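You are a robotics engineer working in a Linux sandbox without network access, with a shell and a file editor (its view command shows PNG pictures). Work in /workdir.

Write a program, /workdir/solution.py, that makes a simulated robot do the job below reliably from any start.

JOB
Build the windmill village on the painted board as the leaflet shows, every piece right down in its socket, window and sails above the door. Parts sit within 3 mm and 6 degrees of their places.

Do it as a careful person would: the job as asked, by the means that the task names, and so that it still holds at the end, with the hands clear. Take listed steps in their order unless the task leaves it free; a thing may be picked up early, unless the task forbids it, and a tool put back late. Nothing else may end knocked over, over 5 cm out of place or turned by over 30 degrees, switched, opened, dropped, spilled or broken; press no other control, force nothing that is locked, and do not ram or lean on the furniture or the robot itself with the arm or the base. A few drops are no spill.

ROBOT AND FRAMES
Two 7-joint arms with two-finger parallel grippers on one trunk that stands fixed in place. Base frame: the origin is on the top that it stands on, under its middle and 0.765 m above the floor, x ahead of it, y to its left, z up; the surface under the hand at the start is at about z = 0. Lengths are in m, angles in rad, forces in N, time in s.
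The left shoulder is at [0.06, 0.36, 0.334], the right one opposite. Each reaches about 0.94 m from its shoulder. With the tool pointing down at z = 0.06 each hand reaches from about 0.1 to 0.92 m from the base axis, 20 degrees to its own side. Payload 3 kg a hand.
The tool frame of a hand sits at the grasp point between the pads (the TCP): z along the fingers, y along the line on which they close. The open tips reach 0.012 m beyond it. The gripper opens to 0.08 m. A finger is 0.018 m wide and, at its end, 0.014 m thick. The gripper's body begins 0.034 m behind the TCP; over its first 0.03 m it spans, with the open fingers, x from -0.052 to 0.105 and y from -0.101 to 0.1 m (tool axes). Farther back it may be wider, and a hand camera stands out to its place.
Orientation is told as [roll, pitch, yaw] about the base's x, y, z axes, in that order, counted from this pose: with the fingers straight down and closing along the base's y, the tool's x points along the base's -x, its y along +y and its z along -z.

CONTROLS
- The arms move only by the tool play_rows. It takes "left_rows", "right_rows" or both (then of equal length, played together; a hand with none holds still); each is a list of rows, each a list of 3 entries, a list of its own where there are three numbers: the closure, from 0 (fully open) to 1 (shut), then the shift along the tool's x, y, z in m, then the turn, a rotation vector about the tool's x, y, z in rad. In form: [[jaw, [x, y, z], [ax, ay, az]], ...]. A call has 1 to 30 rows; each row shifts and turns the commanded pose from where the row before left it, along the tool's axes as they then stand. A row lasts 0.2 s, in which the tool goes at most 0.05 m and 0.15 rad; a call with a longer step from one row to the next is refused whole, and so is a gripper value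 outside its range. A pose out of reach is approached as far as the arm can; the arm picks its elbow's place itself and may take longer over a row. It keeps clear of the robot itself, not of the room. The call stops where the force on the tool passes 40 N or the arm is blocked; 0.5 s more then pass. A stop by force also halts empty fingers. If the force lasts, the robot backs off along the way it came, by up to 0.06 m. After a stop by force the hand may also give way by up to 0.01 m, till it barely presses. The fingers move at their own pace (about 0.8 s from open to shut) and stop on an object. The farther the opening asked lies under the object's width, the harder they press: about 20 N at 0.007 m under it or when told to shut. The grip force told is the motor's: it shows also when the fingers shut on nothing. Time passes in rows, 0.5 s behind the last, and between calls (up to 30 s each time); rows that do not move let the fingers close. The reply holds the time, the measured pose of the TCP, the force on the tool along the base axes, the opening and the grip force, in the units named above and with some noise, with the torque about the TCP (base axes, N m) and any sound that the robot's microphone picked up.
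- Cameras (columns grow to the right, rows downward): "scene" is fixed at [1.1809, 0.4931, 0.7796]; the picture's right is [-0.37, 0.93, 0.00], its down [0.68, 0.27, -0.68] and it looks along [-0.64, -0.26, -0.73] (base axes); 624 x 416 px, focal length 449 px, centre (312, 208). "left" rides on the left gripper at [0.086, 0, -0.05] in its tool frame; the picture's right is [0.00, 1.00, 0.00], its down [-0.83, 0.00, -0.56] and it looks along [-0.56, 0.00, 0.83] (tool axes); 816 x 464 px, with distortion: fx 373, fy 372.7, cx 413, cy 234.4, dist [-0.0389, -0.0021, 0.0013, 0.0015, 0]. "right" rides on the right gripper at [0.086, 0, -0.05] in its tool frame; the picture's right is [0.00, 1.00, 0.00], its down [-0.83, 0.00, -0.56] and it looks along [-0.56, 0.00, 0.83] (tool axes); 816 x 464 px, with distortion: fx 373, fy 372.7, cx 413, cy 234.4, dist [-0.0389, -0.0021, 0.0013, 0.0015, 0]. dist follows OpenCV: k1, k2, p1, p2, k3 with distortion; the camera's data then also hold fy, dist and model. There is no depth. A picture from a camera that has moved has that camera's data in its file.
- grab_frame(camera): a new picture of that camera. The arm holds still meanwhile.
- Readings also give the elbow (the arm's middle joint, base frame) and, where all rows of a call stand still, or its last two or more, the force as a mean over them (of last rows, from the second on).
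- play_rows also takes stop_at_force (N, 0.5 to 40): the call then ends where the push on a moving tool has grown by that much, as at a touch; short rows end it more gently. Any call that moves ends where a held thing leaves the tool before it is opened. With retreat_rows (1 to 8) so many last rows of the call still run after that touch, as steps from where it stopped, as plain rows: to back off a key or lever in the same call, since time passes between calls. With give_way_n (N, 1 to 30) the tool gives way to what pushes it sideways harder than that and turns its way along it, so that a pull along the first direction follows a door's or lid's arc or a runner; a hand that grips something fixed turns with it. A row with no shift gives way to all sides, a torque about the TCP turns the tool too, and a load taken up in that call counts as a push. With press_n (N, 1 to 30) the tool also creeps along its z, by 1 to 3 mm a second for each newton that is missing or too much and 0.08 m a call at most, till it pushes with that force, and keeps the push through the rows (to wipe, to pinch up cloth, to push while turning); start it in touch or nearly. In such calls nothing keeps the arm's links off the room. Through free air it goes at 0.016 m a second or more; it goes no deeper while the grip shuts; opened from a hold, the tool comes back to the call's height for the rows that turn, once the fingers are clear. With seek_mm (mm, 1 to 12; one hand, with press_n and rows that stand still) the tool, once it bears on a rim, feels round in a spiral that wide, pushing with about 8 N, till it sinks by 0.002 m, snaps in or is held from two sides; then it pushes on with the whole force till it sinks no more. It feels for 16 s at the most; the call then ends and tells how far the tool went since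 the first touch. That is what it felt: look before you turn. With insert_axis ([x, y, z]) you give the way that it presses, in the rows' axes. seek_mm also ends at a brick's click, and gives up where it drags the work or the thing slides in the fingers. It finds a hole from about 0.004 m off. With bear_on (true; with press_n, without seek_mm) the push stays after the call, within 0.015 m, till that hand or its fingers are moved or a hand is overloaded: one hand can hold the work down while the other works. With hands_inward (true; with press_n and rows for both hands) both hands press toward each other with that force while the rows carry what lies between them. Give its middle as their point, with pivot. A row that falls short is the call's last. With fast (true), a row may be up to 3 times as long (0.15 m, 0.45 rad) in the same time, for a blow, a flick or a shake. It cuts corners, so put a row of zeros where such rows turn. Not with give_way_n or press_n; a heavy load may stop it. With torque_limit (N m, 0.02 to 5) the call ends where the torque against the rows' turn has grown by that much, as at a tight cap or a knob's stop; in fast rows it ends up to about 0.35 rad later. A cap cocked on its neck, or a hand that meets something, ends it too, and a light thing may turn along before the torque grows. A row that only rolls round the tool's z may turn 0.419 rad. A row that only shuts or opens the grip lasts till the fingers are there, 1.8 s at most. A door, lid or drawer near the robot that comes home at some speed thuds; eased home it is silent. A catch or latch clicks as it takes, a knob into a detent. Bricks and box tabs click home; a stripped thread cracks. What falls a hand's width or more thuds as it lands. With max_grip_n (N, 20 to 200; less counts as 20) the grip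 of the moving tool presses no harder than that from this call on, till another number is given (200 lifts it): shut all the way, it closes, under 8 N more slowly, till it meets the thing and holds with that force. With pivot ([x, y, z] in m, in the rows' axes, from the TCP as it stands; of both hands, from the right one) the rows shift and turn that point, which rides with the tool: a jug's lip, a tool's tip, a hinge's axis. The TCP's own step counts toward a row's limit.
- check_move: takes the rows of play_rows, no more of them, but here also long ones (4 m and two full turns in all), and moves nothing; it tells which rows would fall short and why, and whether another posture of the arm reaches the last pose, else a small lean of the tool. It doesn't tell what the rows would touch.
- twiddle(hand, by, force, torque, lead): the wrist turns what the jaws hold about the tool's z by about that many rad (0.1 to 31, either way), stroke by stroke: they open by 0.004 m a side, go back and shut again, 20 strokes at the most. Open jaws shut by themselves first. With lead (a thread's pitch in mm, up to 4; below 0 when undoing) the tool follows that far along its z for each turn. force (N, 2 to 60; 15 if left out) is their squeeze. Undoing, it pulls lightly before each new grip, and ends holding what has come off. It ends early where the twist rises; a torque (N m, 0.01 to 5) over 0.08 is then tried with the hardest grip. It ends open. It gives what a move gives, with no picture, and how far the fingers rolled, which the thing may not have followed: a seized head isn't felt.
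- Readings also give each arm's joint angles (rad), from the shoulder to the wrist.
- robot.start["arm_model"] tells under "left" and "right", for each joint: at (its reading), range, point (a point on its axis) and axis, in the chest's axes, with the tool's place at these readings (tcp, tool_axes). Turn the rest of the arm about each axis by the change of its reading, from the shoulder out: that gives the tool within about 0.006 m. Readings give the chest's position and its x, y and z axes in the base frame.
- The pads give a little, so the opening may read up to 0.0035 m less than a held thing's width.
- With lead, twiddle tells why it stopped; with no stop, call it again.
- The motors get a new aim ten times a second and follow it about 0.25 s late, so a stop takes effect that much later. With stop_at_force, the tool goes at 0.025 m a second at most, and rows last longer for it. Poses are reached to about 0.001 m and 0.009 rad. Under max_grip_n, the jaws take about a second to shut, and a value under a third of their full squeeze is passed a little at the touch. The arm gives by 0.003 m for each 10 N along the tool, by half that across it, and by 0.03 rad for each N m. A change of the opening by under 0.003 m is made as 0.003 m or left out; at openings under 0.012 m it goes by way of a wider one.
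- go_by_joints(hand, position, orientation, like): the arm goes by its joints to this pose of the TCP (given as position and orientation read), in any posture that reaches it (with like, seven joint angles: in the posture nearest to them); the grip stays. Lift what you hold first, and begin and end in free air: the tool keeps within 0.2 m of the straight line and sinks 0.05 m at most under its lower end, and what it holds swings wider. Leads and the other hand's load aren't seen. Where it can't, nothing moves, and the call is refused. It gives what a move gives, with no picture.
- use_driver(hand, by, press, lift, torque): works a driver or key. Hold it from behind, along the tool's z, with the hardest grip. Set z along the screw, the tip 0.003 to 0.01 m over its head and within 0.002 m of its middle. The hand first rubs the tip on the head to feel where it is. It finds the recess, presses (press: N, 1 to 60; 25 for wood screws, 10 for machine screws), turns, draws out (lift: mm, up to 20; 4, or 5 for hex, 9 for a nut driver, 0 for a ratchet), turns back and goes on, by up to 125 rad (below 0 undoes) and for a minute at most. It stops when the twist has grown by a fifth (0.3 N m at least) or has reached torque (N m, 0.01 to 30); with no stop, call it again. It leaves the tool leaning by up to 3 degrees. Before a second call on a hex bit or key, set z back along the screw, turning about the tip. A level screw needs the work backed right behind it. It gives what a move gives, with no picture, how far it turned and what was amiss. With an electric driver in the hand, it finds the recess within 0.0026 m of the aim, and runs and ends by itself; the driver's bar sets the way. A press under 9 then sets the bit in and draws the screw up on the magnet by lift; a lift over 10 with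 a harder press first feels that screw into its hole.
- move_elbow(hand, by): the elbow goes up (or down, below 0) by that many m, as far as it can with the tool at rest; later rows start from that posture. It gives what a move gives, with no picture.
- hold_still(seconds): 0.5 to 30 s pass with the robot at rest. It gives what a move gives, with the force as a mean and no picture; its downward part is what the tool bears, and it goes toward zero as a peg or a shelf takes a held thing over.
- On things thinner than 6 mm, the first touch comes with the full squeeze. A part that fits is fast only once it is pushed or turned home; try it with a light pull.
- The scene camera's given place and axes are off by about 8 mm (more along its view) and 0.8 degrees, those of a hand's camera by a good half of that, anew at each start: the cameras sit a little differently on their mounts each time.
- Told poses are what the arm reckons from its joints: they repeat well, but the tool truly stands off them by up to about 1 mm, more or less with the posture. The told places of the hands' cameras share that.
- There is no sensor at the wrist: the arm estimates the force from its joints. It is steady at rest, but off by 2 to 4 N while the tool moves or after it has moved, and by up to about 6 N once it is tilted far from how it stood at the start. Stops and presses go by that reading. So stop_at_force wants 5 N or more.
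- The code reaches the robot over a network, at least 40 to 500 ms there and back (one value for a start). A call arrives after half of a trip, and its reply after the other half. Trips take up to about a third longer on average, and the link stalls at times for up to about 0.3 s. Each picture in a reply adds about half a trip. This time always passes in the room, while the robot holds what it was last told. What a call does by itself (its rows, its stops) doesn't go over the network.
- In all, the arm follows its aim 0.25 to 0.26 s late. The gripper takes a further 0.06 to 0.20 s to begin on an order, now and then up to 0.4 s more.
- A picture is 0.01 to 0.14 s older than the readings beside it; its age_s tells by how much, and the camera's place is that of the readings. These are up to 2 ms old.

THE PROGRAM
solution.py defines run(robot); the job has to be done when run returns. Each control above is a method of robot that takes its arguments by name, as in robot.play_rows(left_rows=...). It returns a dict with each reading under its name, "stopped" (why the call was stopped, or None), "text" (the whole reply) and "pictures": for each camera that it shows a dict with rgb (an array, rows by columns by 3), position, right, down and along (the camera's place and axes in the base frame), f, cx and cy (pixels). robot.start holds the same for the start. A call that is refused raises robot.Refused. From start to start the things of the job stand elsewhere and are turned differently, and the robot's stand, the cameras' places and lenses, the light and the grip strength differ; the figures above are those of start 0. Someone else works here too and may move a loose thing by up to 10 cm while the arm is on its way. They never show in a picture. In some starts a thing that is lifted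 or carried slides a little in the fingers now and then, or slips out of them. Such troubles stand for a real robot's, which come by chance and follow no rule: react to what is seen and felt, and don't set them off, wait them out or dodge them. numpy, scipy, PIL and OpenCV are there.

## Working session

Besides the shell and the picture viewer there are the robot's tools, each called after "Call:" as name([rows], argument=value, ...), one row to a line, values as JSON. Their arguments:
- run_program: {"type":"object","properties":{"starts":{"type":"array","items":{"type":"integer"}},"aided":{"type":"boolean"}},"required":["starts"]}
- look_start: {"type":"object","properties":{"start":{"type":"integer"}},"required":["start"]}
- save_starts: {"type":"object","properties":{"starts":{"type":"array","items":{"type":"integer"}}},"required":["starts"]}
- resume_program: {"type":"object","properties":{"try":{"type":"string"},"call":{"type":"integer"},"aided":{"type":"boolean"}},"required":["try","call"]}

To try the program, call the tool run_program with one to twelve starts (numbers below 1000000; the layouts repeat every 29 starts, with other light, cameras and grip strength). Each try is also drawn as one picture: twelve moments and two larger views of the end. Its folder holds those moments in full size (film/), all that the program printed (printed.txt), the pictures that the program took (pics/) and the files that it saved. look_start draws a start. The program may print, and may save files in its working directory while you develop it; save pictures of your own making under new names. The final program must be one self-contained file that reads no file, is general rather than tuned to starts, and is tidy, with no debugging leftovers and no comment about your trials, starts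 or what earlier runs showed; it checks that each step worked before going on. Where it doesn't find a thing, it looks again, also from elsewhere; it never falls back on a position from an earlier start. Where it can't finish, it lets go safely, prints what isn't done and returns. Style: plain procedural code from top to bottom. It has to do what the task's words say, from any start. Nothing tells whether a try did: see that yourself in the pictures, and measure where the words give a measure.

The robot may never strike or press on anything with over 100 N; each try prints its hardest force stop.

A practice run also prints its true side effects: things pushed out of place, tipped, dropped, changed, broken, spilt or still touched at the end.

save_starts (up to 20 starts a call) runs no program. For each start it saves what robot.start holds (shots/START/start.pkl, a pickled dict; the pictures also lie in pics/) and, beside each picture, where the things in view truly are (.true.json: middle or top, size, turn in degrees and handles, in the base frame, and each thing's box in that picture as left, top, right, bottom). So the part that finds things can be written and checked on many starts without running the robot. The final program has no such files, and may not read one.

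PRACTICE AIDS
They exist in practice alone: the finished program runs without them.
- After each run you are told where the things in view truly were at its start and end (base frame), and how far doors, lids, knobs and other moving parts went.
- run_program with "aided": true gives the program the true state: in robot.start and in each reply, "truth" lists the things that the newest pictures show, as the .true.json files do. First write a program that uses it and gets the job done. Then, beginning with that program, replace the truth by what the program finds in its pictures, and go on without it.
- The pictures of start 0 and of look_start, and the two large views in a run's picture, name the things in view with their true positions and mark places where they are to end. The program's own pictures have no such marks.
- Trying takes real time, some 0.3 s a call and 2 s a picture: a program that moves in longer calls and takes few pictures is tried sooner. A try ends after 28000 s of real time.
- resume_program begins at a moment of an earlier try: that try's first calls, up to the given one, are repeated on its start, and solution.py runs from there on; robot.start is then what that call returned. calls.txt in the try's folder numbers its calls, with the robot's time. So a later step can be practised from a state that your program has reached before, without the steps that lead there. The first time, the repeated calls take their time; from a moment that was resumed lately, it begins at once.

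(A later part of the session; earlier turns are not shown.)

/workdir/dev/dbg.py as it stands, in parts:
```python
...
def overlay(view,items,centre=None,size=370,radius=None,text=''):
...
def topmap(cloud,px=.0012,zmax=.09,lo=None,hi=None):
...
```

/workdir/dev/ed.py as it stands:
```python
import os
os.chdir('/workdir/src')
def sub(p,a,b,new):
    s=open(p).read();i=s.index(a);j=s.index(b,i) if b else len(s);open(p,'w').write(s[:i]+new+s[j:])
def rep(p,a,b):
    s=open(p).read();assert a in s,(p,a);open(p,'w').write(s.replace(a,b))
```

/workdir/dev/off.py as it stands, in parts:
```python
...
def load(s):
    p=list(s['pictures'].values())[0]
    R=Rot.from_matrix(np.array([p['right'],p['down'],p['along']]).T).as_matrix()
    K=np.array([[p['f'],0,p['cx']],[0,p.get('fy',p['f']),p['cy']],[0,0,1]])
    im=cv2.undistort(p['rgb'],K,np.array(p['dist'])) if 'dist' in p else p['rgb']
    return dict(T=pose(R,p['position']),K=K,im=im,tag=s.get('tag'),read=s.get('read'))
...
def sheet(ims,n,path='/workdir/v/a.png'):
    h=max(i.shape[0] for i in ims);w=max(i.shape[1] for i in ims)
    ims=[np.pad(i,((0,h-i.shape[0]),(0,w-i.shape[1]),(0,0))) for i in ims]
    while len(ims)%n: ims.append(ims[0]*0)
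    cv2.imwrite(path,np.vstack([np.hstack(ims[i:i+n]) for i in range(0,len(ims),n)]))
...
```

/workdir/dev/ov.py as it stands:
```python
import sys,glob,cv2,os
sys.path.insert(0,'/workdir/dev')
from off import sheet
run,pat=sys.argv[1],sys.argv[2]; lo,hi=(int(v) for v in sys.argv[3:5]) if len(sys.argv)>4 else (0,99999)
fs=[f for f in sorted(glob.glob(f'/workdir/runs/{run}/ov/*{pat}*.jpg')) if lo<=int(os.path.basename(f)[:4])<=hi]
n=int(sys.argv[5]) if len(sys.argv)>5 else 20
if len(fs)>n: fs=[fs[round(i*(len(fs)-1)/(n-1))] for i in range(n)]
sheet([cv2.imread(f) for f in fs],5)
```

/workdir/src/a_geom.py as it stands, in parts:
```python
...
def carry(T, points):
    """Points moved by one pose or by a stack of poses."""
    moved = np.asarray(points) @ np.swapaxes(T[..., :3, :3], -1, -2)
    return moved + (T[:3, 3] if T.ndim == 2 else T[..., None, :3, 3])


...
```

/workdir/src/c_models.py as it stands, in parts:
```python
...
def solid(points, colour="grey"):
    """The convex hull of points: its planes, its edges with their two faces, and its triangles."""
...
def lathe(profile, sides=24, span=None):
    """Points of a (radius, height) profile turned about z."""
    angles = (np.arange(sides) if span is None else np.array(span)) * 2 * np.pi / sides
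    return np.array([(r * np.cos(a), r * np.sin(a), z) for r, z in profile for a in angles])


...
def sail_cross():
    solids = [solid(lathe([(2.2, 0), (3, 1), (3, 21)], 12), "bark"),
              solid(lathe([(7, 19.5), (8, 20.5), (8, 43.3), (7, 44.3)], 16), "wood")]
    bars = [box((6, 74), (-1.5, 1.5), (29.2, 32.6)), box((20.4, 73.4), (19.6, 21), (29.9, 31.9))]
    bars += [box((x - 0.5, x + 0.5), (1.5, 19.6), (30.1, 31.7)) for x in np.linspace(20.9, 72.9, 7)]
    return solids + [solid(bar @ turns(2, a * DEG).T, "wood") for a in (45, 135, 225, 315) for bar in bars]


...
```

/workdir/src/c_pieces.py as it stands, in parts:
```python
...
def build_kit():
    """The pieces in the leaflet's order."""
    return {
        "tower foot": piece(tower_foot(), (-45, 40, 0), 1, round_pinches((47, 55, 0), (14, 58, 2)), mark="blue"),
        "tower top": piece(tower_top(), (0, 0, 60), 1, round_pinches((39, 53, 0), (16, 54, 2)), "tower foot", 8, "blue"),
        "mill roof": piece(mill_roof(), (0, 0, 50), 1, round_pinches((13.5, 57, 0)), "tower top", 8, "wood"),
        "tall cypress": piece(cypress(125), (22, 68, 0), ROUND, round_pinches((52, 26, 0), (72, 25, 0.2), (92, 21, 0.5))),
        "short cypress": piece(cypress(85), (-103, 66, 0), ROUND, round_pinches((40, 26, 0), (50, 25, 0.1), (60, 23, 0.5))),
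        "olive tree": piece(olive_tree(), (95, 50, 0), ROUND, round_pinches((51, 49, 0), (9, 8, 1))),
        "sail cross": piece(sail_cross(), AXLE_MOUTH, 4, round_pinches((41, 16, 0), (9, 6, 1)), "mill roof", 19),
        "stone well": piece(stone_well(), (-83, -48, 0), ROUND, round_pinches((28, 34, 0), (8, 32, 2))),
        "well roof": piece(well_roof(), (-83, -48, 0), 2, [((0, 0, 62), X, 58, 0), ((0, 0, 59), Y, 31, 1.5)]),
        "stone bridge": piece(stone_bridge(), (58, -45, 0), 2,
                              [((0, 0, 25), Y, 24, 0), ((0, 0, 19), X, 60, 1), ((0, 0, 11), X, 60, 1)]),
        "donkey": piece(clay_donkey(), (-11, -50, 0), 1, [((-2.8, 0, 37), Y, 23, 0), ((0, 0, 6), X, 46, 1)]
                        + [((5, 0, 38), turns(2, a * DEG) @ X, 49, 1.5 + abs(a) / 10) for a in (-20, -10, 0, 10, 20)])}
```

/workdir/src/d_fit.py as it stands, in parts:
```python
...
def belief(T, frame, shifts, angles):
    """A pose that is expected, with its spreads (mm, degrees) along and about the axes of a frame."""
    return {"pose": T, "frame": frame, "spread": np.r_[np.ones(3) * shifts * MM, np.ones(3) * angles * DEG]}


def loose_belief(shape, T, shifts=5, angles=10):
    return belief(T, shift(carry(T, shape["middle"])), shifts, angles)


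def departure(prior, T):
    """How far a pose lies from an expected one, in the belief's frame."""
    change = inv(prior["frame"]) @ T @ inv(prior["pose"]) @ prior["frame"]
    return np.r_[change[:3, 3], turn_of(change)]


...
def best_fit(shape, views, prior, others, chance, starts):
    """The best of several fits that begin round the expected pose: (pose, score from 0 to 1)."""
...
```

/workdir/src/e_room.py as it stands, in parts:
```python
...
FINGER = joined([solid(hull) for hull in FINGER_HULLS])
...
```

```bash
cd /workdir && cat src/g_board.py src/h_stereo.py; cat runs/011_start0/log.txt | tail -60
```

```text
# ---------------------------------------------------------------- the board (mm; origin amid its top, the door toward -y)

BOARD_HALF = np.array([125, 95])
BOARD_HEIGHT = 18.7 * MM
BOARD_POINTS = box(np.arange(-125, 126, 2.5), np.arange(-95, 96, 2.5), (0,)) * MM
BOARD_BULK = joined([solid(box((-125, 125), (-95, 95), (-18, -0.5)))])
PIXEL = 0.5 * MM


def polygon(x, y, apothem, sides):
    return lathe([(apothem / np.cos(np.pi / sides), 0)], sides, np.arange(sides) + 0.5)[:, :2] + (x, y)


def oblong(x, y, half_x, half_y):
    return np.array([(-1, -1), (1, -1), (1, 1), (-1, 1)]) * (half_x, half_y) + (x, y)


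SOCKETS = [polygon(-45, 40, 29.6, 16), oblong(-45, 10, 9.6, 9.6), polygon(-83, -48, 16.6, 12),
           polygon(-103, 66, 4.3, 8), polygon(22, 68, 4.3, 8), polygon(95, 50, 4.3, 8),
           oblong(-108, -48, 3.5, 3.5), oblong(-58, -48, 3.5, 3.5), oblong(34, -45, 6.6, 12.6), oblong(82, -45, 6.6, 12.6),
           np.array([(-23.6, -10.6), (12.2, -10.6), (23.6, -4.4), (23.6, 4.4), (12.2, 10.6), (-23.6, 10.6)]) + (-11, -50)]


def board_mask(outlines, pixel):
    """Outlines on the board, filled in on a picture of it from above."""
    size = np.rint(2 * BOARD_HALF * MM / pixel).astype(int)
    canvas = np.zeros(size[::-1] * 5, np.uint8)
    for corners in outlines:
        fine = (corners * (1, -1) + BOARD_HALF) * MM / pixel * 5 - 0.5
        cv2.fillPoly(canvas, [np.rint(fine * 16).astype(np.int32)], 1, shift=4)
    return cv2.resize(canvas.astype(np.float32), tuple(size), interpolation=cv2.INTER_AREA)


def plane_to_image(view, plane):
    return view["lens"] @ (inv(view["pose"]) @ plane)[:3, [0, 1, 3]]


def chart_to_plane(half, pixel):
    return np.array([[pixel, 0, pixel / 2 - half[0]], [0, -pixel, half[1] - pixel / 2], [0, 0, 1]])


def from_above(view, plane, half, pixel):
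    """The view redrawn as a plan of a plane."""
    size = tuple(np.rint(2 * np.asarray(half) / pixel).astype(int))
    return cv2.warpPerspective(view["image"], plane_to_image(view, plane) @ chart_to_plane(half, pixel), size,
                               flags=cv2.WARP_INVERSE_MAP | cv2.INTER_LINEAR)


def spot_board(view, around, radius):
    """Searches a view for the board's sockets, river and lavender: (pose, score)."""
    pixel = 2.5 * MM
    sketch = np.float32([165, 180, 100])
    for outlines, colour in ((SOCKETS, (60, 45, 40)), ([oblong(54, 0, 8, 95)], (120, 185, 225)),
                             ([oblong(98, y, 23, 4) for y in (6, -6, -18, -70, -82)], (145, 120, 220))):
        share = board_mask(outlines, pixel)[..., None]
        sketch = sketch * (1 - share) + np.float32(colour) * share
    weights = np.float32([2, 2, 1])
    sketch = cv2.GaussianBlur(tint(sketch) * weights, (0, 0), 1)
    best = (None, -1)
    for yaw in range(0, 360, 4):
        plane = shift((*around[:2], BOARD_HEIGHT)) @ turn(Z * yaw * DEG)
        chart = cv2.GaussianBlur(tint(from_above(view, plane, (radius, radius), pixel)) * weights, (0, 0), 1)
        chart += np.indices(chart.shape).sum(0) % 2 * np.float32(0.05)
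        _, score, _, corner = cv2.minMaxLoc(cv2.matchTemplate(chart, sketch, cv2.TM_CCOEFF_NORMED))
        if score > best[1]:
            middle = (np.array(corner) * pixel + BOARD_HALF * MM - radius) * (1, -1)
            best = (plane @ shift((*middle, 0)), score)
    return best


def board_chart(view, board, margin=0):
    chart = from_above(view, board, BOARD_HALF * MM + margin * PIXEL, PIXEL)
    return cv2.cvtColor(chart, cv2.COLOR_RGB2GRAY).astype(np.float32)


def match_paint(paint, view, board, reach):
    """Finds patches of the board's paint in a view: (their places on the board, their pixels)."""
    chart = board_chart(view, board, reach)
    pairs = []
    for y, x in itertools.product(range(0, paint.shape[0] - 24, 19), range(0, paint.shape[1] - 24, 19)):
        patch = paint[y:y + 25, x:x + 25]
        found = find_patch(chart, patch, (x + reach, y + reach), reach) if patch.std() > 5 else None
        if found is not None:
            pairs.append([(x + 12, y + 12, 1), (x + 12 + found[0], y + 12 + found[1], 1)])
    pairs = np.reshape(pairs, (-1, 2, 3)) @ chart_to_plane(BOARD_HALF * MM, PIXEL).T * (1, 1, 0)
    return pairs[:, 0], project(view, carry(board, pairs[:, 1]))[0]


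def board_seen(job, view, reach=14):
    """The board's pose as one view shows it, or None if it is not about where it was."""
    prior = belief(job["board"], job["board"], (15, 15, 1), (0.15, 0.15, 8))
    return fit_points(view, prior, *match_paint(job["paint"], view, job["board"], reach))


def level(T):
    """The pose with its tilt taken out."""
    return shift(T[:3, 3]) @ turn(Z * np.arctan2(T[1, 0], T[0, 0]))


def solve_mount(views, board):
    """How the camera sits off its told place, from views of the board: (that offset, each view's pose, the board)."""
    paint = board_chart(views[0], board)
    matches = [match_paint(paint, view, board, 44) for view in views[1:]]
    firsts = [project(views[0], carry(board, places))[0] for places, _ in matches]

    def cameras(x):
        return [dict(view, pose=view["pose"] @ motion(x[:6] * MM) @ motion(own * MM))
                for view, own in zip(views, np.pad(x[7:], (0, 7 + 6 * len(views) - len(x))).reshape(-1, 6))]

    def misses(x):
        first, *rest = cameras(x)
        eye = first["pose"][:3, 3]
        ways = [rays(first, pixels) for pixels in firsts]
        return np.vstack([project(view, eye + way / way[:, 2:] * (board[2, 3] + x[6] * MM - eye[2]))[0] - match[1]
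                          for view, way, match in zip(rest, ways, matches)])

    if sum(len(places) > 40 for places, _ in matches) < 3:
        return None
    x = np.zeros(7)
    for scale in (8, 1):
        x = least_squares(lambda x: np.r_[misses(x).ravel(), 0.05 * x], x, loss="cauchy", f_scale=scale).x
    x = np.r_[x, np.zeros(6 * len(views))]
    stiffness = np.r_[[0.1] * 6, 2, [3.3, 3.3, 3.3, 0.7, 0.7, 0.7] * len(views)]
    for limit in (2.5, 0.7):
        good = norm(misses(x), axis=1) < limit
        x = least_squares(lambda x: np.r_[misses(x)[good].ravel() / 0.3, stiffness * x], x).x
    return (motion(x[:6] * MM), cameras(x), shift(Z * x[6] * MM) @ board) if good.sum() > 150 else None


def learn_board(job, views, board):
    """Sets the board's pose from its sockets' outlines and keeps a plan of its paint."""
    mask = board_mask(SOCKETS, PIXEL)
    to_plane = chart_to_plane(BOARD_HALF * MM, PIXEL)
    for blur in (8, 2, 1):
        chart = np.median([c / np.median(c) for c in (board_chart(view, board) + 1 for view in views)], axis=0)
        dark = np.clip((0.75 - chart) / 0.3, 0, 1) * board_mask([oblong(-6, 5, 113, 82)], PIXEL)
        warp = cv2.findTransformECC(cv2.GaussianBlur(mask, (0, 0), blur), cv2.GaussianBlur(dark, (0, 0), blur),
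                                    np.eye(2, 3, dtype=np.float32), cv2.MOTION_EUCLIDEAN, (3, 60, 1e-6))[1]
        flat = to_plane @ np.vstack([warp, Z]) @ inv(to_plane)
        board = board @ shift((*flat[:2, 2], 0)) @ turn(Z * np.arctan2(flat[1, 0], flat[0, 0]))
    job["board"] = board
    job["paint"] = 170 * np.median([c / np.median(c) for c in (board_chart(view, board) + 1 for view in views)], axis=0)


def calibrate(job, hand):
    """Looks at the board from several sides to learn how the hand's camera sits and how it tints colours."""
    room = surroundings(job)
    views = []
    for x, y, distance in ((0, 0, 0.25), (-0.07, -0.03, 0.2), (0.07, -0.03, 0.2), (0, 0, 0.34), (0, -0.07, 0.22),
                           (-0.07, 0.04, 0.26), (0.07, 0.04, 0.26), (0, 0, 0.18)):
        target = carry(job["board"], (x, y, 0))
        cameras = camera_poses(target, bearings((55, 72, 90)), distance + np.array([0, 0.07, 0.14]))
        far = 20 * (norm(cameras[:, :3, 3] - target, axis=1) - distance)
        costs = far + 8 * (1 + cameras[:, 2, 2])
        if views:
            traces = np.einsum("nij,kij->nk", cameras[:, :3, :3], np.array([view["pose"][:3, :3] for view in views]))
            costs = far - 4 * np.minimum(1.2, np.arccos(np.clip((traces.max(1) - 1) / 2, -1, 1)))
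        if bring_camera(job, hand, cameras, costs, room):
            views.append(snap(job, hand))
    if len(views) < 5:
        return False
    board, score = spot_board(views[0], job["board"][:3, 3], 0.27)
    solved = solve_mount(views, board) if score > 0.3 else None
    if solved is None:
        return False
    job["mount"][hand], views, board = solved
    if "paint" not in job:
        learn_board(job, views, spot_board(views[0], board[:3, 3], 0.18)[0] @ shift(Z * (board[2, 3] - BOARD_HEIGHT)))
    lawn = np.median([from_above(view, board, BOARD_HALF * MM, 2 * MM) for view in views], axis=(0, 1, 2))
    job["gain"][hand] = np.float32((178, 190, 118) / lawn)
    return True


def make_ready(job, hand):
    take_turn(job, hand)
    return hand in job["mount"] or calibrate(job, hand) or calibrate(job, hand)


# ---------------------------------------------------------------- depth from several pictures

def finger_mask(view):
    mask = np.zeros(view["image"].shape[:2], np.uint8)
    for shape, T in view["fingers"]:
        cv2.fillConvexPoly(mask, cv2.convexHull(project(view, carry(T, shape["corners"]))[0].astype(np.int32)), 1)
    return cv2.dilate(mask, np.ones((15, 15), np.uint8)) > 0


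def sweep(views, planes):
    """Coloured points where the other views agree with the first on one of the evenly spaced planes."""
    first = views[0]
    free = [np.pad(~finger_mask(view)[4:-4, 4:-4], 4).astype(np.float32) for view in views]
    logs = [np.log(cv2.GaussianBlur(view["image"].astype(np.float32), (0, 0), 0.7) + 20) for view in views]
    details = [np.dstack([log - cv2.GaussianBlur(log, (0, 0), 2), mask]) * mask[..., None] for log, mask in zip(logs, free)]

    def window(product):
        return cv2.blur(cv2.transform(product, np.float32([[1, 1, 1, 0]])), (5, 5))

    own = window(details[0] ** 2) + 1e-5
    best, choice = np.zeros_like(own), np.zeros(own.shape, int)
    for k, plane in enumerate(planes):
        total, count = 0, 0
        for view, detail in zip(views[1:], details[1:]):
            warped = cv2.warpPerspective(detail, plane_to_image(view, plane) @ inv(plane_to_image(first, plane)),
                                         own.shape[::-1], flags=cv2.WARP_INVERSE_MAP | cv2.INTER_LINEAR)
            total = total + 2 * window(warped * details[0]) / (own + window(warped * warped))
            count = count + warped[..., 3]
        score = cv2.blur(total / np.maximum(count, 2.6), (3, 3))
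        choice[score > best] = k
        best = np.maximum(best, score)
    sure = (best > 0.58) & (choice > 0) & (choice < len(planes) - 1) & (free[0] > 0)
    kept = cv2.filterSpeckles((choice * sure).astype(np.int16), 0, 25, 1)[0]
    rows, columns = np.nonzero(kept)
    ways, eye, hit = rays(first, np.c_[columns, rows]), first["pose"][:3, 3], np.array(planes)[choice[rows, columns]]
    lengths = ((hit[:, :3, 3] - eye) * hit[:, :3, 2]).sum(1) / (ways * hit[:, :3, 2]).sum(1)
    return np.c_[eye + ways * lengths[:, None], first["image"][rows, columns] * first["gain"]]


def cross_of_views(job, hand, room, aside):
    """A picture from where the camera is, and one from a little way to each side."""
    views = [snap(job, hand)]
    middle, joints = job["aim"][hand], joints_of(job, hand)
    for way in (X, Y, -X, -Y):
        tools = np.array([shift(views[0]["pose"][:3, :3] @ way * aside * share) @ middle for share in (1, 0.6, -0.5)])
        free = in_free_air(tools, room, carried_points(job, hand))
        found = best_posture(job, hand, tools[free], np.array([0, 2, 4])[free], room, joints)
        if found and travel(job, hand, found[1], room):
            views.append(snap(job, hand))
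    return views


def off_robot(job, hand, cloud):
    """The part of a cloud that is not the robot itself."""
    own = gap_to_balls(cloud[:, :3], arm_balls(link_frames(hand, joints_of(job, hand))), ARM_BALLS[:, 4])
    return cloud[(gap_to_robot(job, hand, cloud[:, :3]) > 0.008) & (own > 0.06)]


def note_tall_things(job, points):
    """Keeps points of things that stand high over the table, thickened for safety."""
    points = points[thin_out(points, 6 * MM)]
    points = points[cKDTree(points).query_ball_point(points, 0.02, return_length=True) > 7]
    thick = (points[:, None] + box((-0.008, 0, 0.008), (-0.008, 0, 0.008), (0.008,))).reshape(-1, 3)
    job["tall"] = np.vstack([job["tall"], thick[thin_out(thick, 4 * MM)]])


def look_around(job, hand):
    """From high over the board, maps what stands behind and beside it."""
    unknown = box(np.arange(0.2, 1.1, 0.01), np.arange(-0.7, 0.7, 0.01), (0.27,))
    room = surroundings(dict(job, tall=unknown))
    yaw = np.arctan2(job["board"][1, 0], job["board"][0, 0]) / DEG
    seen = False
    for azimuth in (130, 60):
        ways = [bearing(yaw + azimuth + a, e) for a in (-10, 0, 10) for e in (25, 35)]
        eyes = carry(job["board"], box((0, 0.1), (-0.1, 0), (0.38, 0.44)))
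        cameras = np.vstack([camera_poses(eye, ways, (0,)) for eye in eyes])
        if bring_camera(job, hand, cameras, -3 * cameras[:, 2, 2], room):
            views = cross_of_views(job, hand, room, 0.03)
            cloud = sweep(views, [views[0]["pose"] @ shift(Z / nearness) for nearness in np.arange(0.1, 7, 0.06)])[:, :3]
            near = norm(cloud[:, :2] - job["board"][:2, 3], axis=1) < 0.65
            note_tall_things(job, off_robot(job, hand, cloud[near & (cloud[:, 2] > 0.15)]))
            seen = True
    return seen


def reach_to(hand, point):
    return norm(point[:2] - SHOULDER[hand][:2])


def nearer_hand(point):
    return min(HANDS, key=lambda hand: reach_to(hand, point))


def scan(job, hand, target):
    """Views of the table round a point from above, and the coloured points that they give; or None."""
    room = surroundings(job)
    cameras = camera_poses(target, bearings((60, 70, 80, 90)), (0.3, 0.35))
    costs = 20 * (1 + cameras[:, 2, 2]) + 15 * norm(cameras[:, :3, 3] - target, axis=1)
    if not bring_camera(job, hand, cameras, costs, room):
        return None
    views = cross_of_views(job, hand, room, 0.035)
    height = views[0]["pose"][2, 3]
    cloud = sweep(views, [shift(Z * (height - 1 / nearness))
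                          for nearness in np.linspace(1 / (height + 0.012), 1 / (height - 0.14), 130)])
    cloud = cloud[norm(cloud[:, :2] - target[:2], axis=1) < 0.27]
    return views, off_robot(job, hand, cloud[thin_out(cloud[:, :3], 1.5 * MM)])


 283 c426   plan l rest [528.7 418.4] t98 w 26 at [ 8.1 -2.2 38.9] tilts 3 0
 304 c447    held True skin d 0.1 -0.3 -0.2 0.6 -0.1 0.2 w 25.2
 314 c457  look l short cypress True 0.84 2 mid [509.  382.5  12.3] tilt 96  
 315 c457   plan l rest [548.6 384.1] t98 w 26 at [ 5.7 -1.5 39.2] tilts 2 0
 330 c475    held True 0.75 0.77 d 0.2 0.1 -0.0 -0.7 -0.4 -0.1 w 25.5
 340 c485  look l short cypress True 0.84 2 mid [506.7 384.3  12.4] tilt 96  
 341 c485   plan l rest [542.6 403.5] t98 w 26 at [ 5.6 -1.5 38.4] tilts 10 8
 366 c512  look l short cypress True 0.82 2 mid [506.9 383.4  12.2] tilt 96  
 367 c512   plan l rest [528.7 349.7] t98 w 26 at [ 8.1 -2.2 38.9] tilts 3 0
 380 c527    held True skin d -0.1 -0.6 -0.0 -1.9 -0.1 0.0 w 25.2
 398 c541  look l short cypress True 0.86 2 mid [507.9 386.   12.2] tilt 95  
 399 c541   plan l short cypress w 26 at [ 7.1 -1.9 44.3] tilts 35 60
 411 c554    held True skin d -0.3 -0.0 0.4 0.5 -0.0 -0.1 w 25.2
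 421 c559    held True 0.85 0.85 d -0.3 0.2 -0.5 0.1 -0.4 -0.1 w 25.2
 437 c569    touch [-0.1 -0.3 -0. ]
 439 c571    release at -0.2 -0.5 0.0 -0.5 0.1 -134.3
 455 c581  look l short cypress True 0.84 2 mid [652.3 117.9  52.7] tilt 0  err 0.4 0.3 0.4
 455 c581 == olive tree
 618 c716 recognise 9 scans; missing []
 638 c722  look l olive tree True 0.79 2 mid [365.  125.1  33.8] tilt 0  
 638 c722   plan l olive tree w 49 at [ 0.  0. 51.] tilts 0 0
 676 c754    touch [-0.5  0.2 -0.2]
 679 c756    release at -0.9 0.1 -0.1 0.0 -0.0 -60.1
 693 c767  look l olive tree True 0.76 2 mid [453.8 133.4  43.9] tilt 1  err 0.6 -0.0 0.7
 693 c767 == sail cross
 703 c774  look l sail cross True 0.80 2 mid [261.8 318.7  29.4] tilt 0  
 703 c774   plan l sail cross w 16 at [ 2.3  0.6 42.8] tilts 53 32
 704 c775    REFUSED go_by_joints it found no way there; nothing moved
 706 c776    REFUSED go_by_joints it found no way there; nothing moved
 707 c777    REFUSED go_by_joints it found no way there; nothing moved
 707 c777   TRAVEL FAILED
 707 c777   PICK FAILED fit 0.80
 713 c783  look l sail cross True 0.81 2 mid [261.8 318.7  29.3] tilt 0  
 714 c783   plan l sail cross w 16 at [ 0.   5.2 47.7] tilts 38 44
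 729 c799    held True 0.66 0.66 d -0.1 0.1 -0.1 0.1 -0.1 -0.8 w 14.4
 741 c804    held True 0.64 0.63 d -0.3 -0.5 -0.3 -0.9 -0.2 -0.7 w 14.4
 775 c832    release at -0.3 0.5 -4.1 0.1 -0.3 0.7
 784 c840  look l sail cross True 0.74 2 mid [595.3 177.6 132.3] tilt 83  err 0.9 -4.0 3.2
 785 c840   plan l sail cross w 16 at [-1.3  5.  44. ] tilts 26 25
 800 c856    held True 0.51 0.52 d 0.2 0.0 0.2 -0.4 -1.0 -0.7 w 15.2
 828 c871    held True 0.49 0.52 d 0.2 -0.1 -0.2 0.4 -0.0 1.0 w 15.2
 828 c871    release at 0.4 0.6 -5.4 0.0 -1.0 -1.3
 841 c881  look l sail cross True 0.70 2 mid [595.4 176.7 131.9] tilt 83  err 0.5 -5.2 1.9
 841 c881   plan l sail cross w 16 at [-1.3  5.  44. ] tilts 27 25
 857 c894    held True 0.51 0.51 d 0.2 0.1 -0.0 -1.0 -1.1 -1.0 w 15.2
 868 c903    held True 0.51 0.51 d -0.1 0.2 0.2 0.6 -0.4 1.0 w 15.2
 872 c907    held True 0.51 0.49 d -0.2 -0.0 -0.2 0.2 -0.0 0.6 w 15.2
 885 c910    release at -0.2 0.6 -5.4 -0.1 0.0 -0.0
 897 c920  look l sail cross True 0.64 2 mid [595.2 176.4 131.6] tilt 83  err 0.3 -5.7 6.2
 897 c920   plan l sail cross w 16 at [-1.3  5.  44. ] tilts 30 25
 912 c933    held True 0.52 0.53 d 0.4 -0.4 0.0 -0.7 -0.5 0.1 w 15.2
 920 c938    held True 0.50 0.52 d -0.3 0.2 -0.2 0.3 -0.2 0.5 w 15.2
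 955 c958    held True 0.52 0.53 d 0.1 -0.1 0.1 0.3 -0.2 0.6 w 15.2
 955 c958    release at -0.6 0.4 -4.7 -0.0 -0.4 -1.0
 966 c966  look l sail cross True 0.75 2 mid [594.3 177.3 132.3] tilt 83  err 1.1 -4.6 5.3
 966 c966   plan l sail cross w 16 at [-1.3  5.  44. ] tilts 30 25
 979 c980    held True 0.52 0.53 d 0.1 -0.1 0.0 0.1 -0.6 0.2 w 15.2
 988 c985    held True 0.51 0.52 d 0.1 -0.1 -0.1 0.4 -0.3 0.9 w 15.2
1005 c990 TIME LIMIT
1005 c990 end
```

```bash
cd /workdir && ls runs/011_start0/ov | grep -i sail | grep jpg | head -40; python3 dev/ov.py 011_start0 sail 767 900 20
```

```text
0774_0_look_sailcross.jpg
0774_1_look_sailcross.jpg
0783_0_look_sailcross.jpg
0783_1_look_sailcross.jpg
0799_0_held_sailcross.jpg
0804_0_held_sailcross.jpg
0811_0_held_sailcross.jpg
0817_0_held_sailcross.jpg
0823_0_held_sailcross.jpg
0829_0_held_sailcross.jpg
0832_0_held_sailcross.jpg
0840_0_look_sailcross.jpg
0840_1_look_sailcross.jpg
0856_0_held_sailcross.jpg
0861_0_held_sailcross.jpg
0868_0_held_sailcross.jpg
0871_0_held_sailcross.jpg
0881_0_look_sailcross.jpg
0881_1_look_sailcross.jpg
0894_0_held_sailcross.jpg
0899_0_held_sailcross.jpg
0903_0_held_sailcross.jpg
0907_0_held_sailcross.jpg
0910_0_held_sailcross.jpg
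0920_0_look_sailcross.jpg
0920_1_look_sailcross.jpg
0933_0_held_sailcross.jpg
0938_0_held_sailcross.jpg
0945_0_held_sailcross.jpg
0949_0_held_sailcross.jpg
0955_0_held_sailcross.jpg
0958_0_held_sailcross.jpg
0966_0_look_sailcross.jpg
0966_1_look_sailcross.jpg
0980_0_held_sailcross.jpg
0985_0_held_sailcross.jpg
0989_0_held_sailcross.jpg
```

View /workdir/v/a.png

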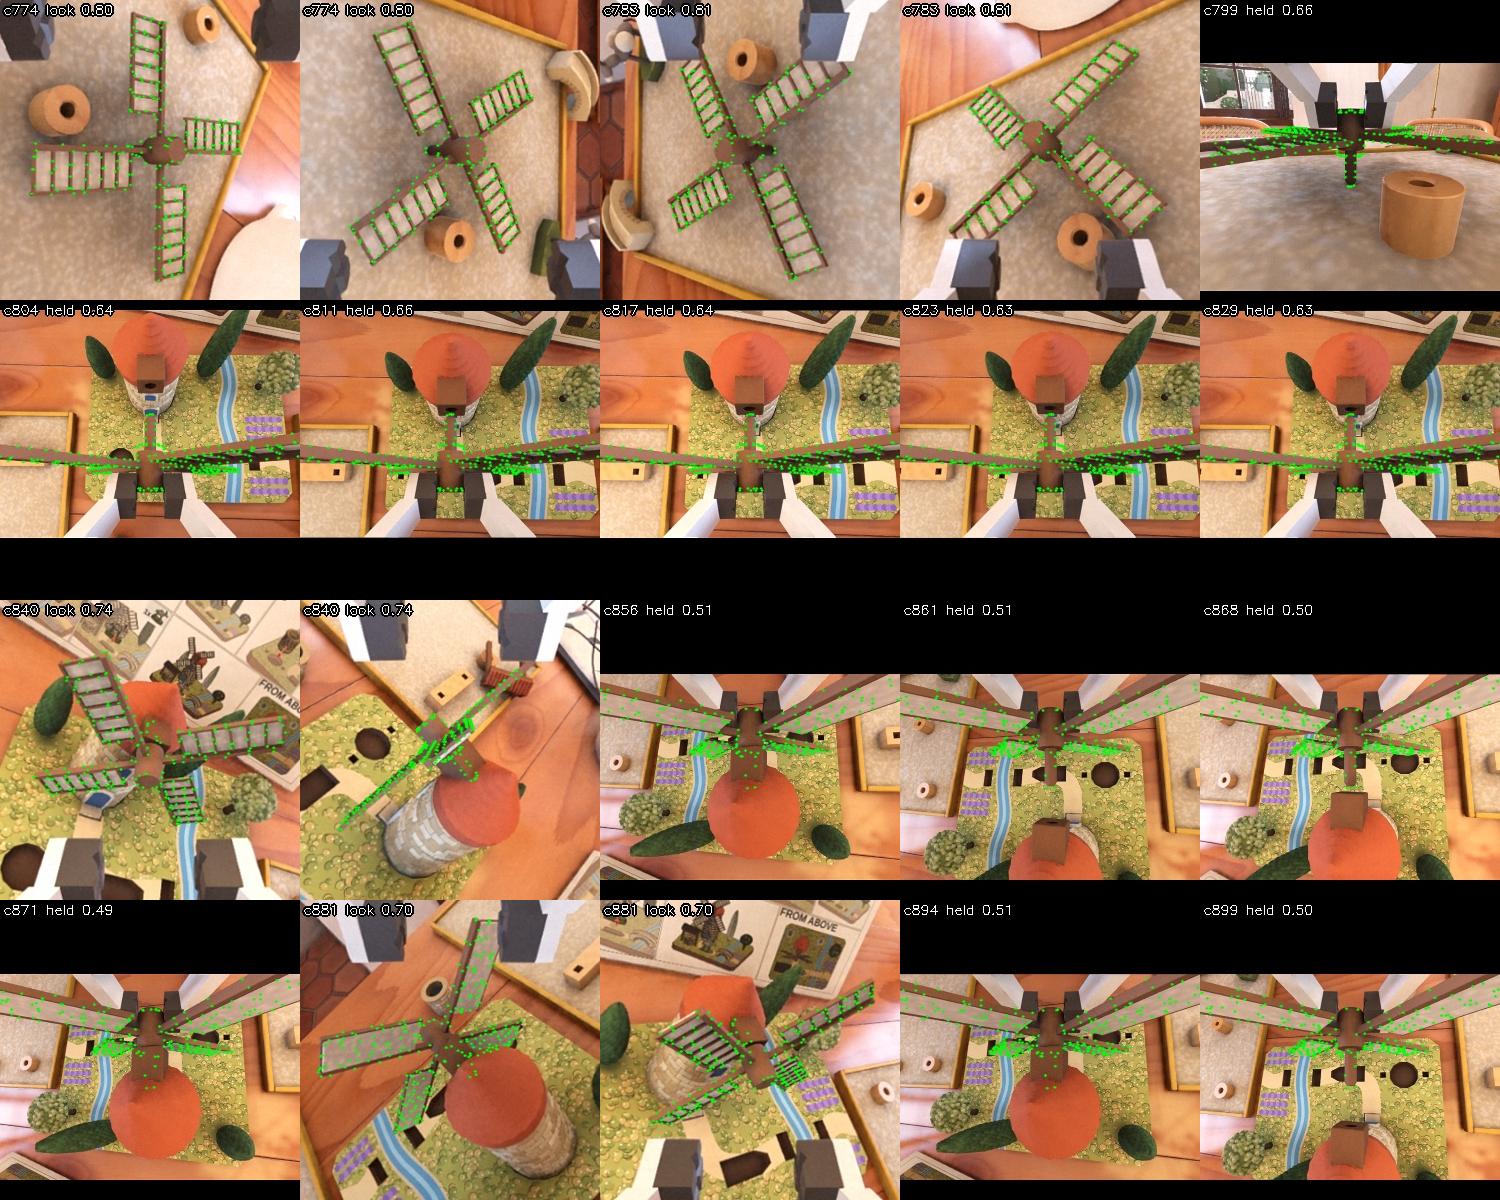

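```bash
cd /workdir && cat >> dev/dbg.py <<'E'
def loadov(path):
    name,T,small,poses,board=pickle.load(open(path,'rb'))
    views=[dict(v,image=cv2.imdecode(v['image'],1),fingers=[(FINGER,t) for t in v['fingers']]) for v in small]
    return name,T,views,poses,board
E
cat > dev/s1.py <<'E'
exec(open('/workdir/dev/dbg.py').read())
kit=build_kit()
ims=[]
for f in ('0799_held','0804_held','0832_held','0861_held','0871_held','0840_look','0881_look','0920_look','0966_look'):
    name,T,views,poses,board=loadov(f'/workdir/runs/011_start0/ov/{f}_sailcross.pkl')
    for v in views:
        ims.append(overlay(v,[(kit[name],T),(kit['mill roof'],poses['mill roof'])],centre=carry(T,(0,0,.018)),radius=.028,text=f))
sheet(ims[:12],4)
E
cd dev && python3 s1.py
```

```text
(no output)
```

View /workdir/v/a.png

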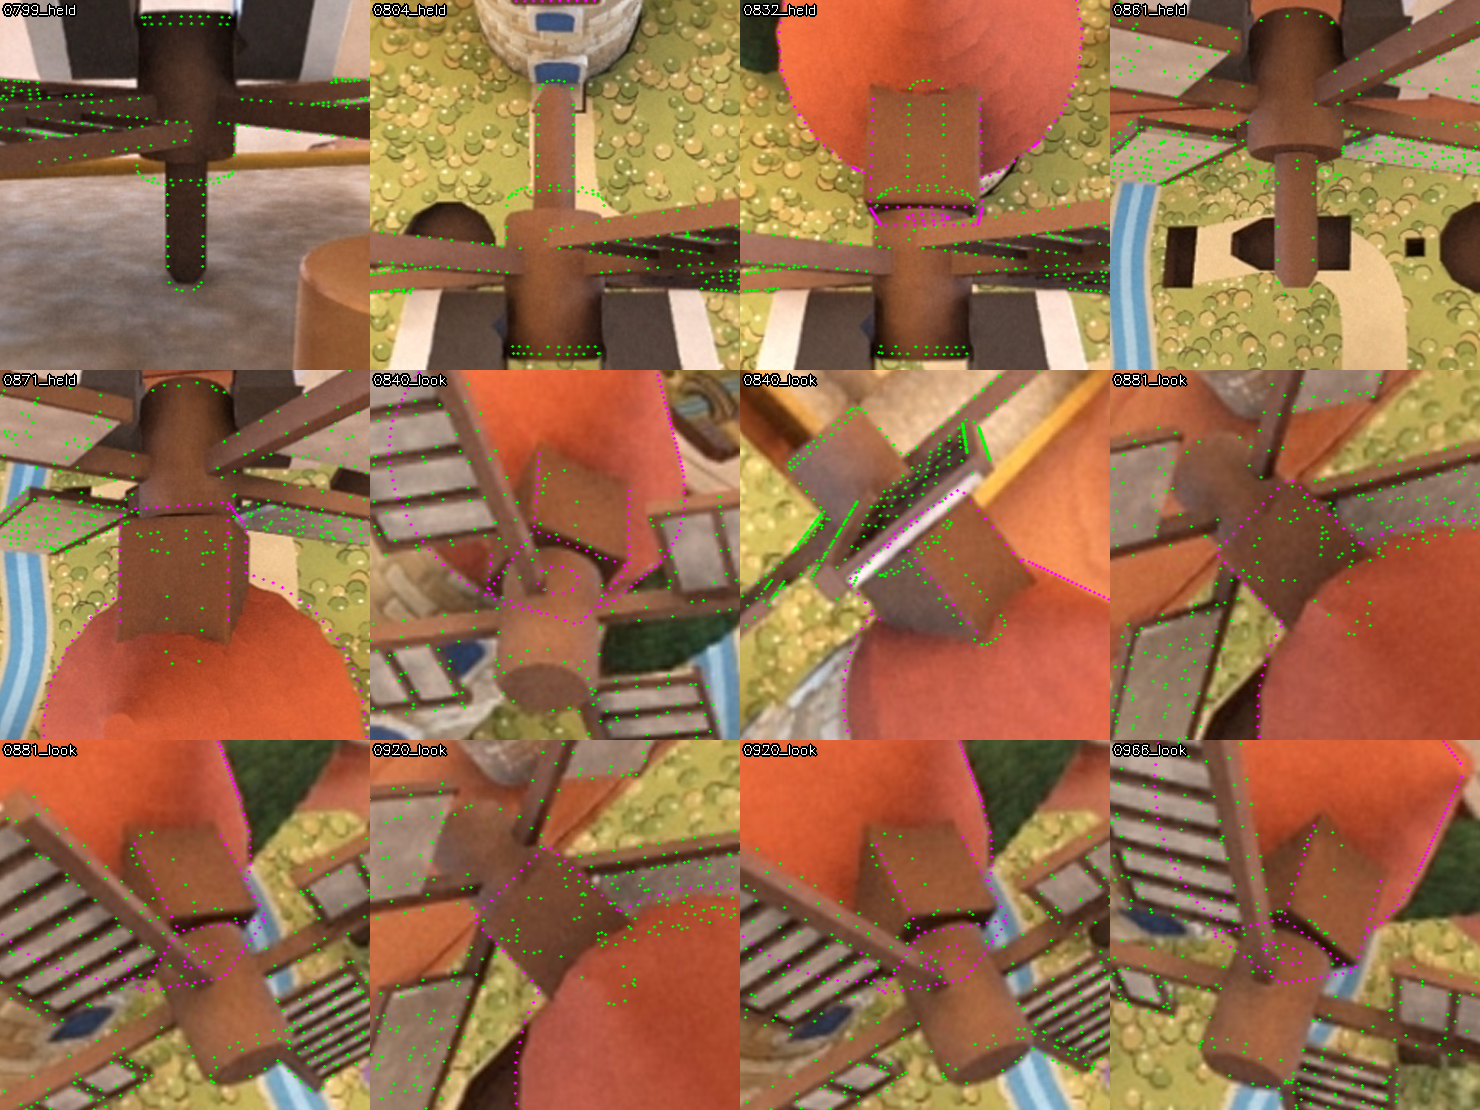

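```bash
cd /workdir && python3 - <<'E'
exec(open('dev/ed.py').read())
rep('c_models.py','''[solid(lathe([(2.2, 0), (3, 1), (3, 21)], 12), "bark"),
              solid(lathe([(7, 19.5), (8, 20.5), (8, 43.3), (7, 44.3)], 16), "wood")]''','''[solid(lathe([(1.8, 0), (3, 2.5), (3, 23)], 12), "wood"), solid(lathe([(8, 23), (8, 44.3)], 16), "wood")]''')
rep('c_pieces.py','"mill roof", 19)','"mill roof", 23)')
E
cat > dev/s1.py <<'E'
exec(open('/workdir/dev/dbg.py').read())
kit=build_kit()
ims=[]
for f in ('0799_held','0804_held','0832_held','0861_held'):
    name,T,views,poses,board=loadov(f'/workdir/runs/011_start0/ov/{f}_sailcross.pkl')
    T2,s=best_fit(kit[name],views,loose_belief(kit[name],T,1.5,2),[(kit['mill roof'],poses['mill roof'])],np.random.default_rng(0),8)
    print(f,s,departure(belief(T,T,1,1),T2)*np.r_[[1000]*3,[57.3]*3])
    for v in views:
        ims.append(overlay(v,[(kit[name],T2)],centre=carry(T,(0,0,.022)),radius=.028,text=f))
job=pickle.load(open('/workdir/runs/011_start0/job360.pkl','rb'))
a,b=topmap(job['clutter'],.0012,.025,(0.1,-0.1),(0.95,0.6))
top=np.hstack(ims); out=np.zeros((370+b.shape[0],max(top.shape[1],b.shape[1]),3),np.uint8); out[:370,:top.shape[1]]=top; out[370:,:b.shape[1]]=b
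job=pickle.load(open('/workdir/runs/011_start0/job767.pkl','rb'))
a,b=topmap(job['clutter'],.0012,.025,(0.1,-0.1),(0.95,0.6)); out[370:,740:740+b.shape[1]]=b
cv2.imwrite('/workdir/v/a.png',out)
E
cd dev && python3 s1.py
```

```text
0799_held 0.6614803647349232 [-0.09  0.03  0.02  0.01  0.07 -0.29]
0804_held 0.649896627470891 [-0.05  0.4   0.11 -0.06 -0.12  0.36]
0832_held 0.6435084651444115 [ 2.01 -1.4   0.13  0.16 -0.04 -1.01]
0861_held 0.5060977957903631 [-0.01 -0.28  0.11 -0.11 -0.1  -0.25]
```

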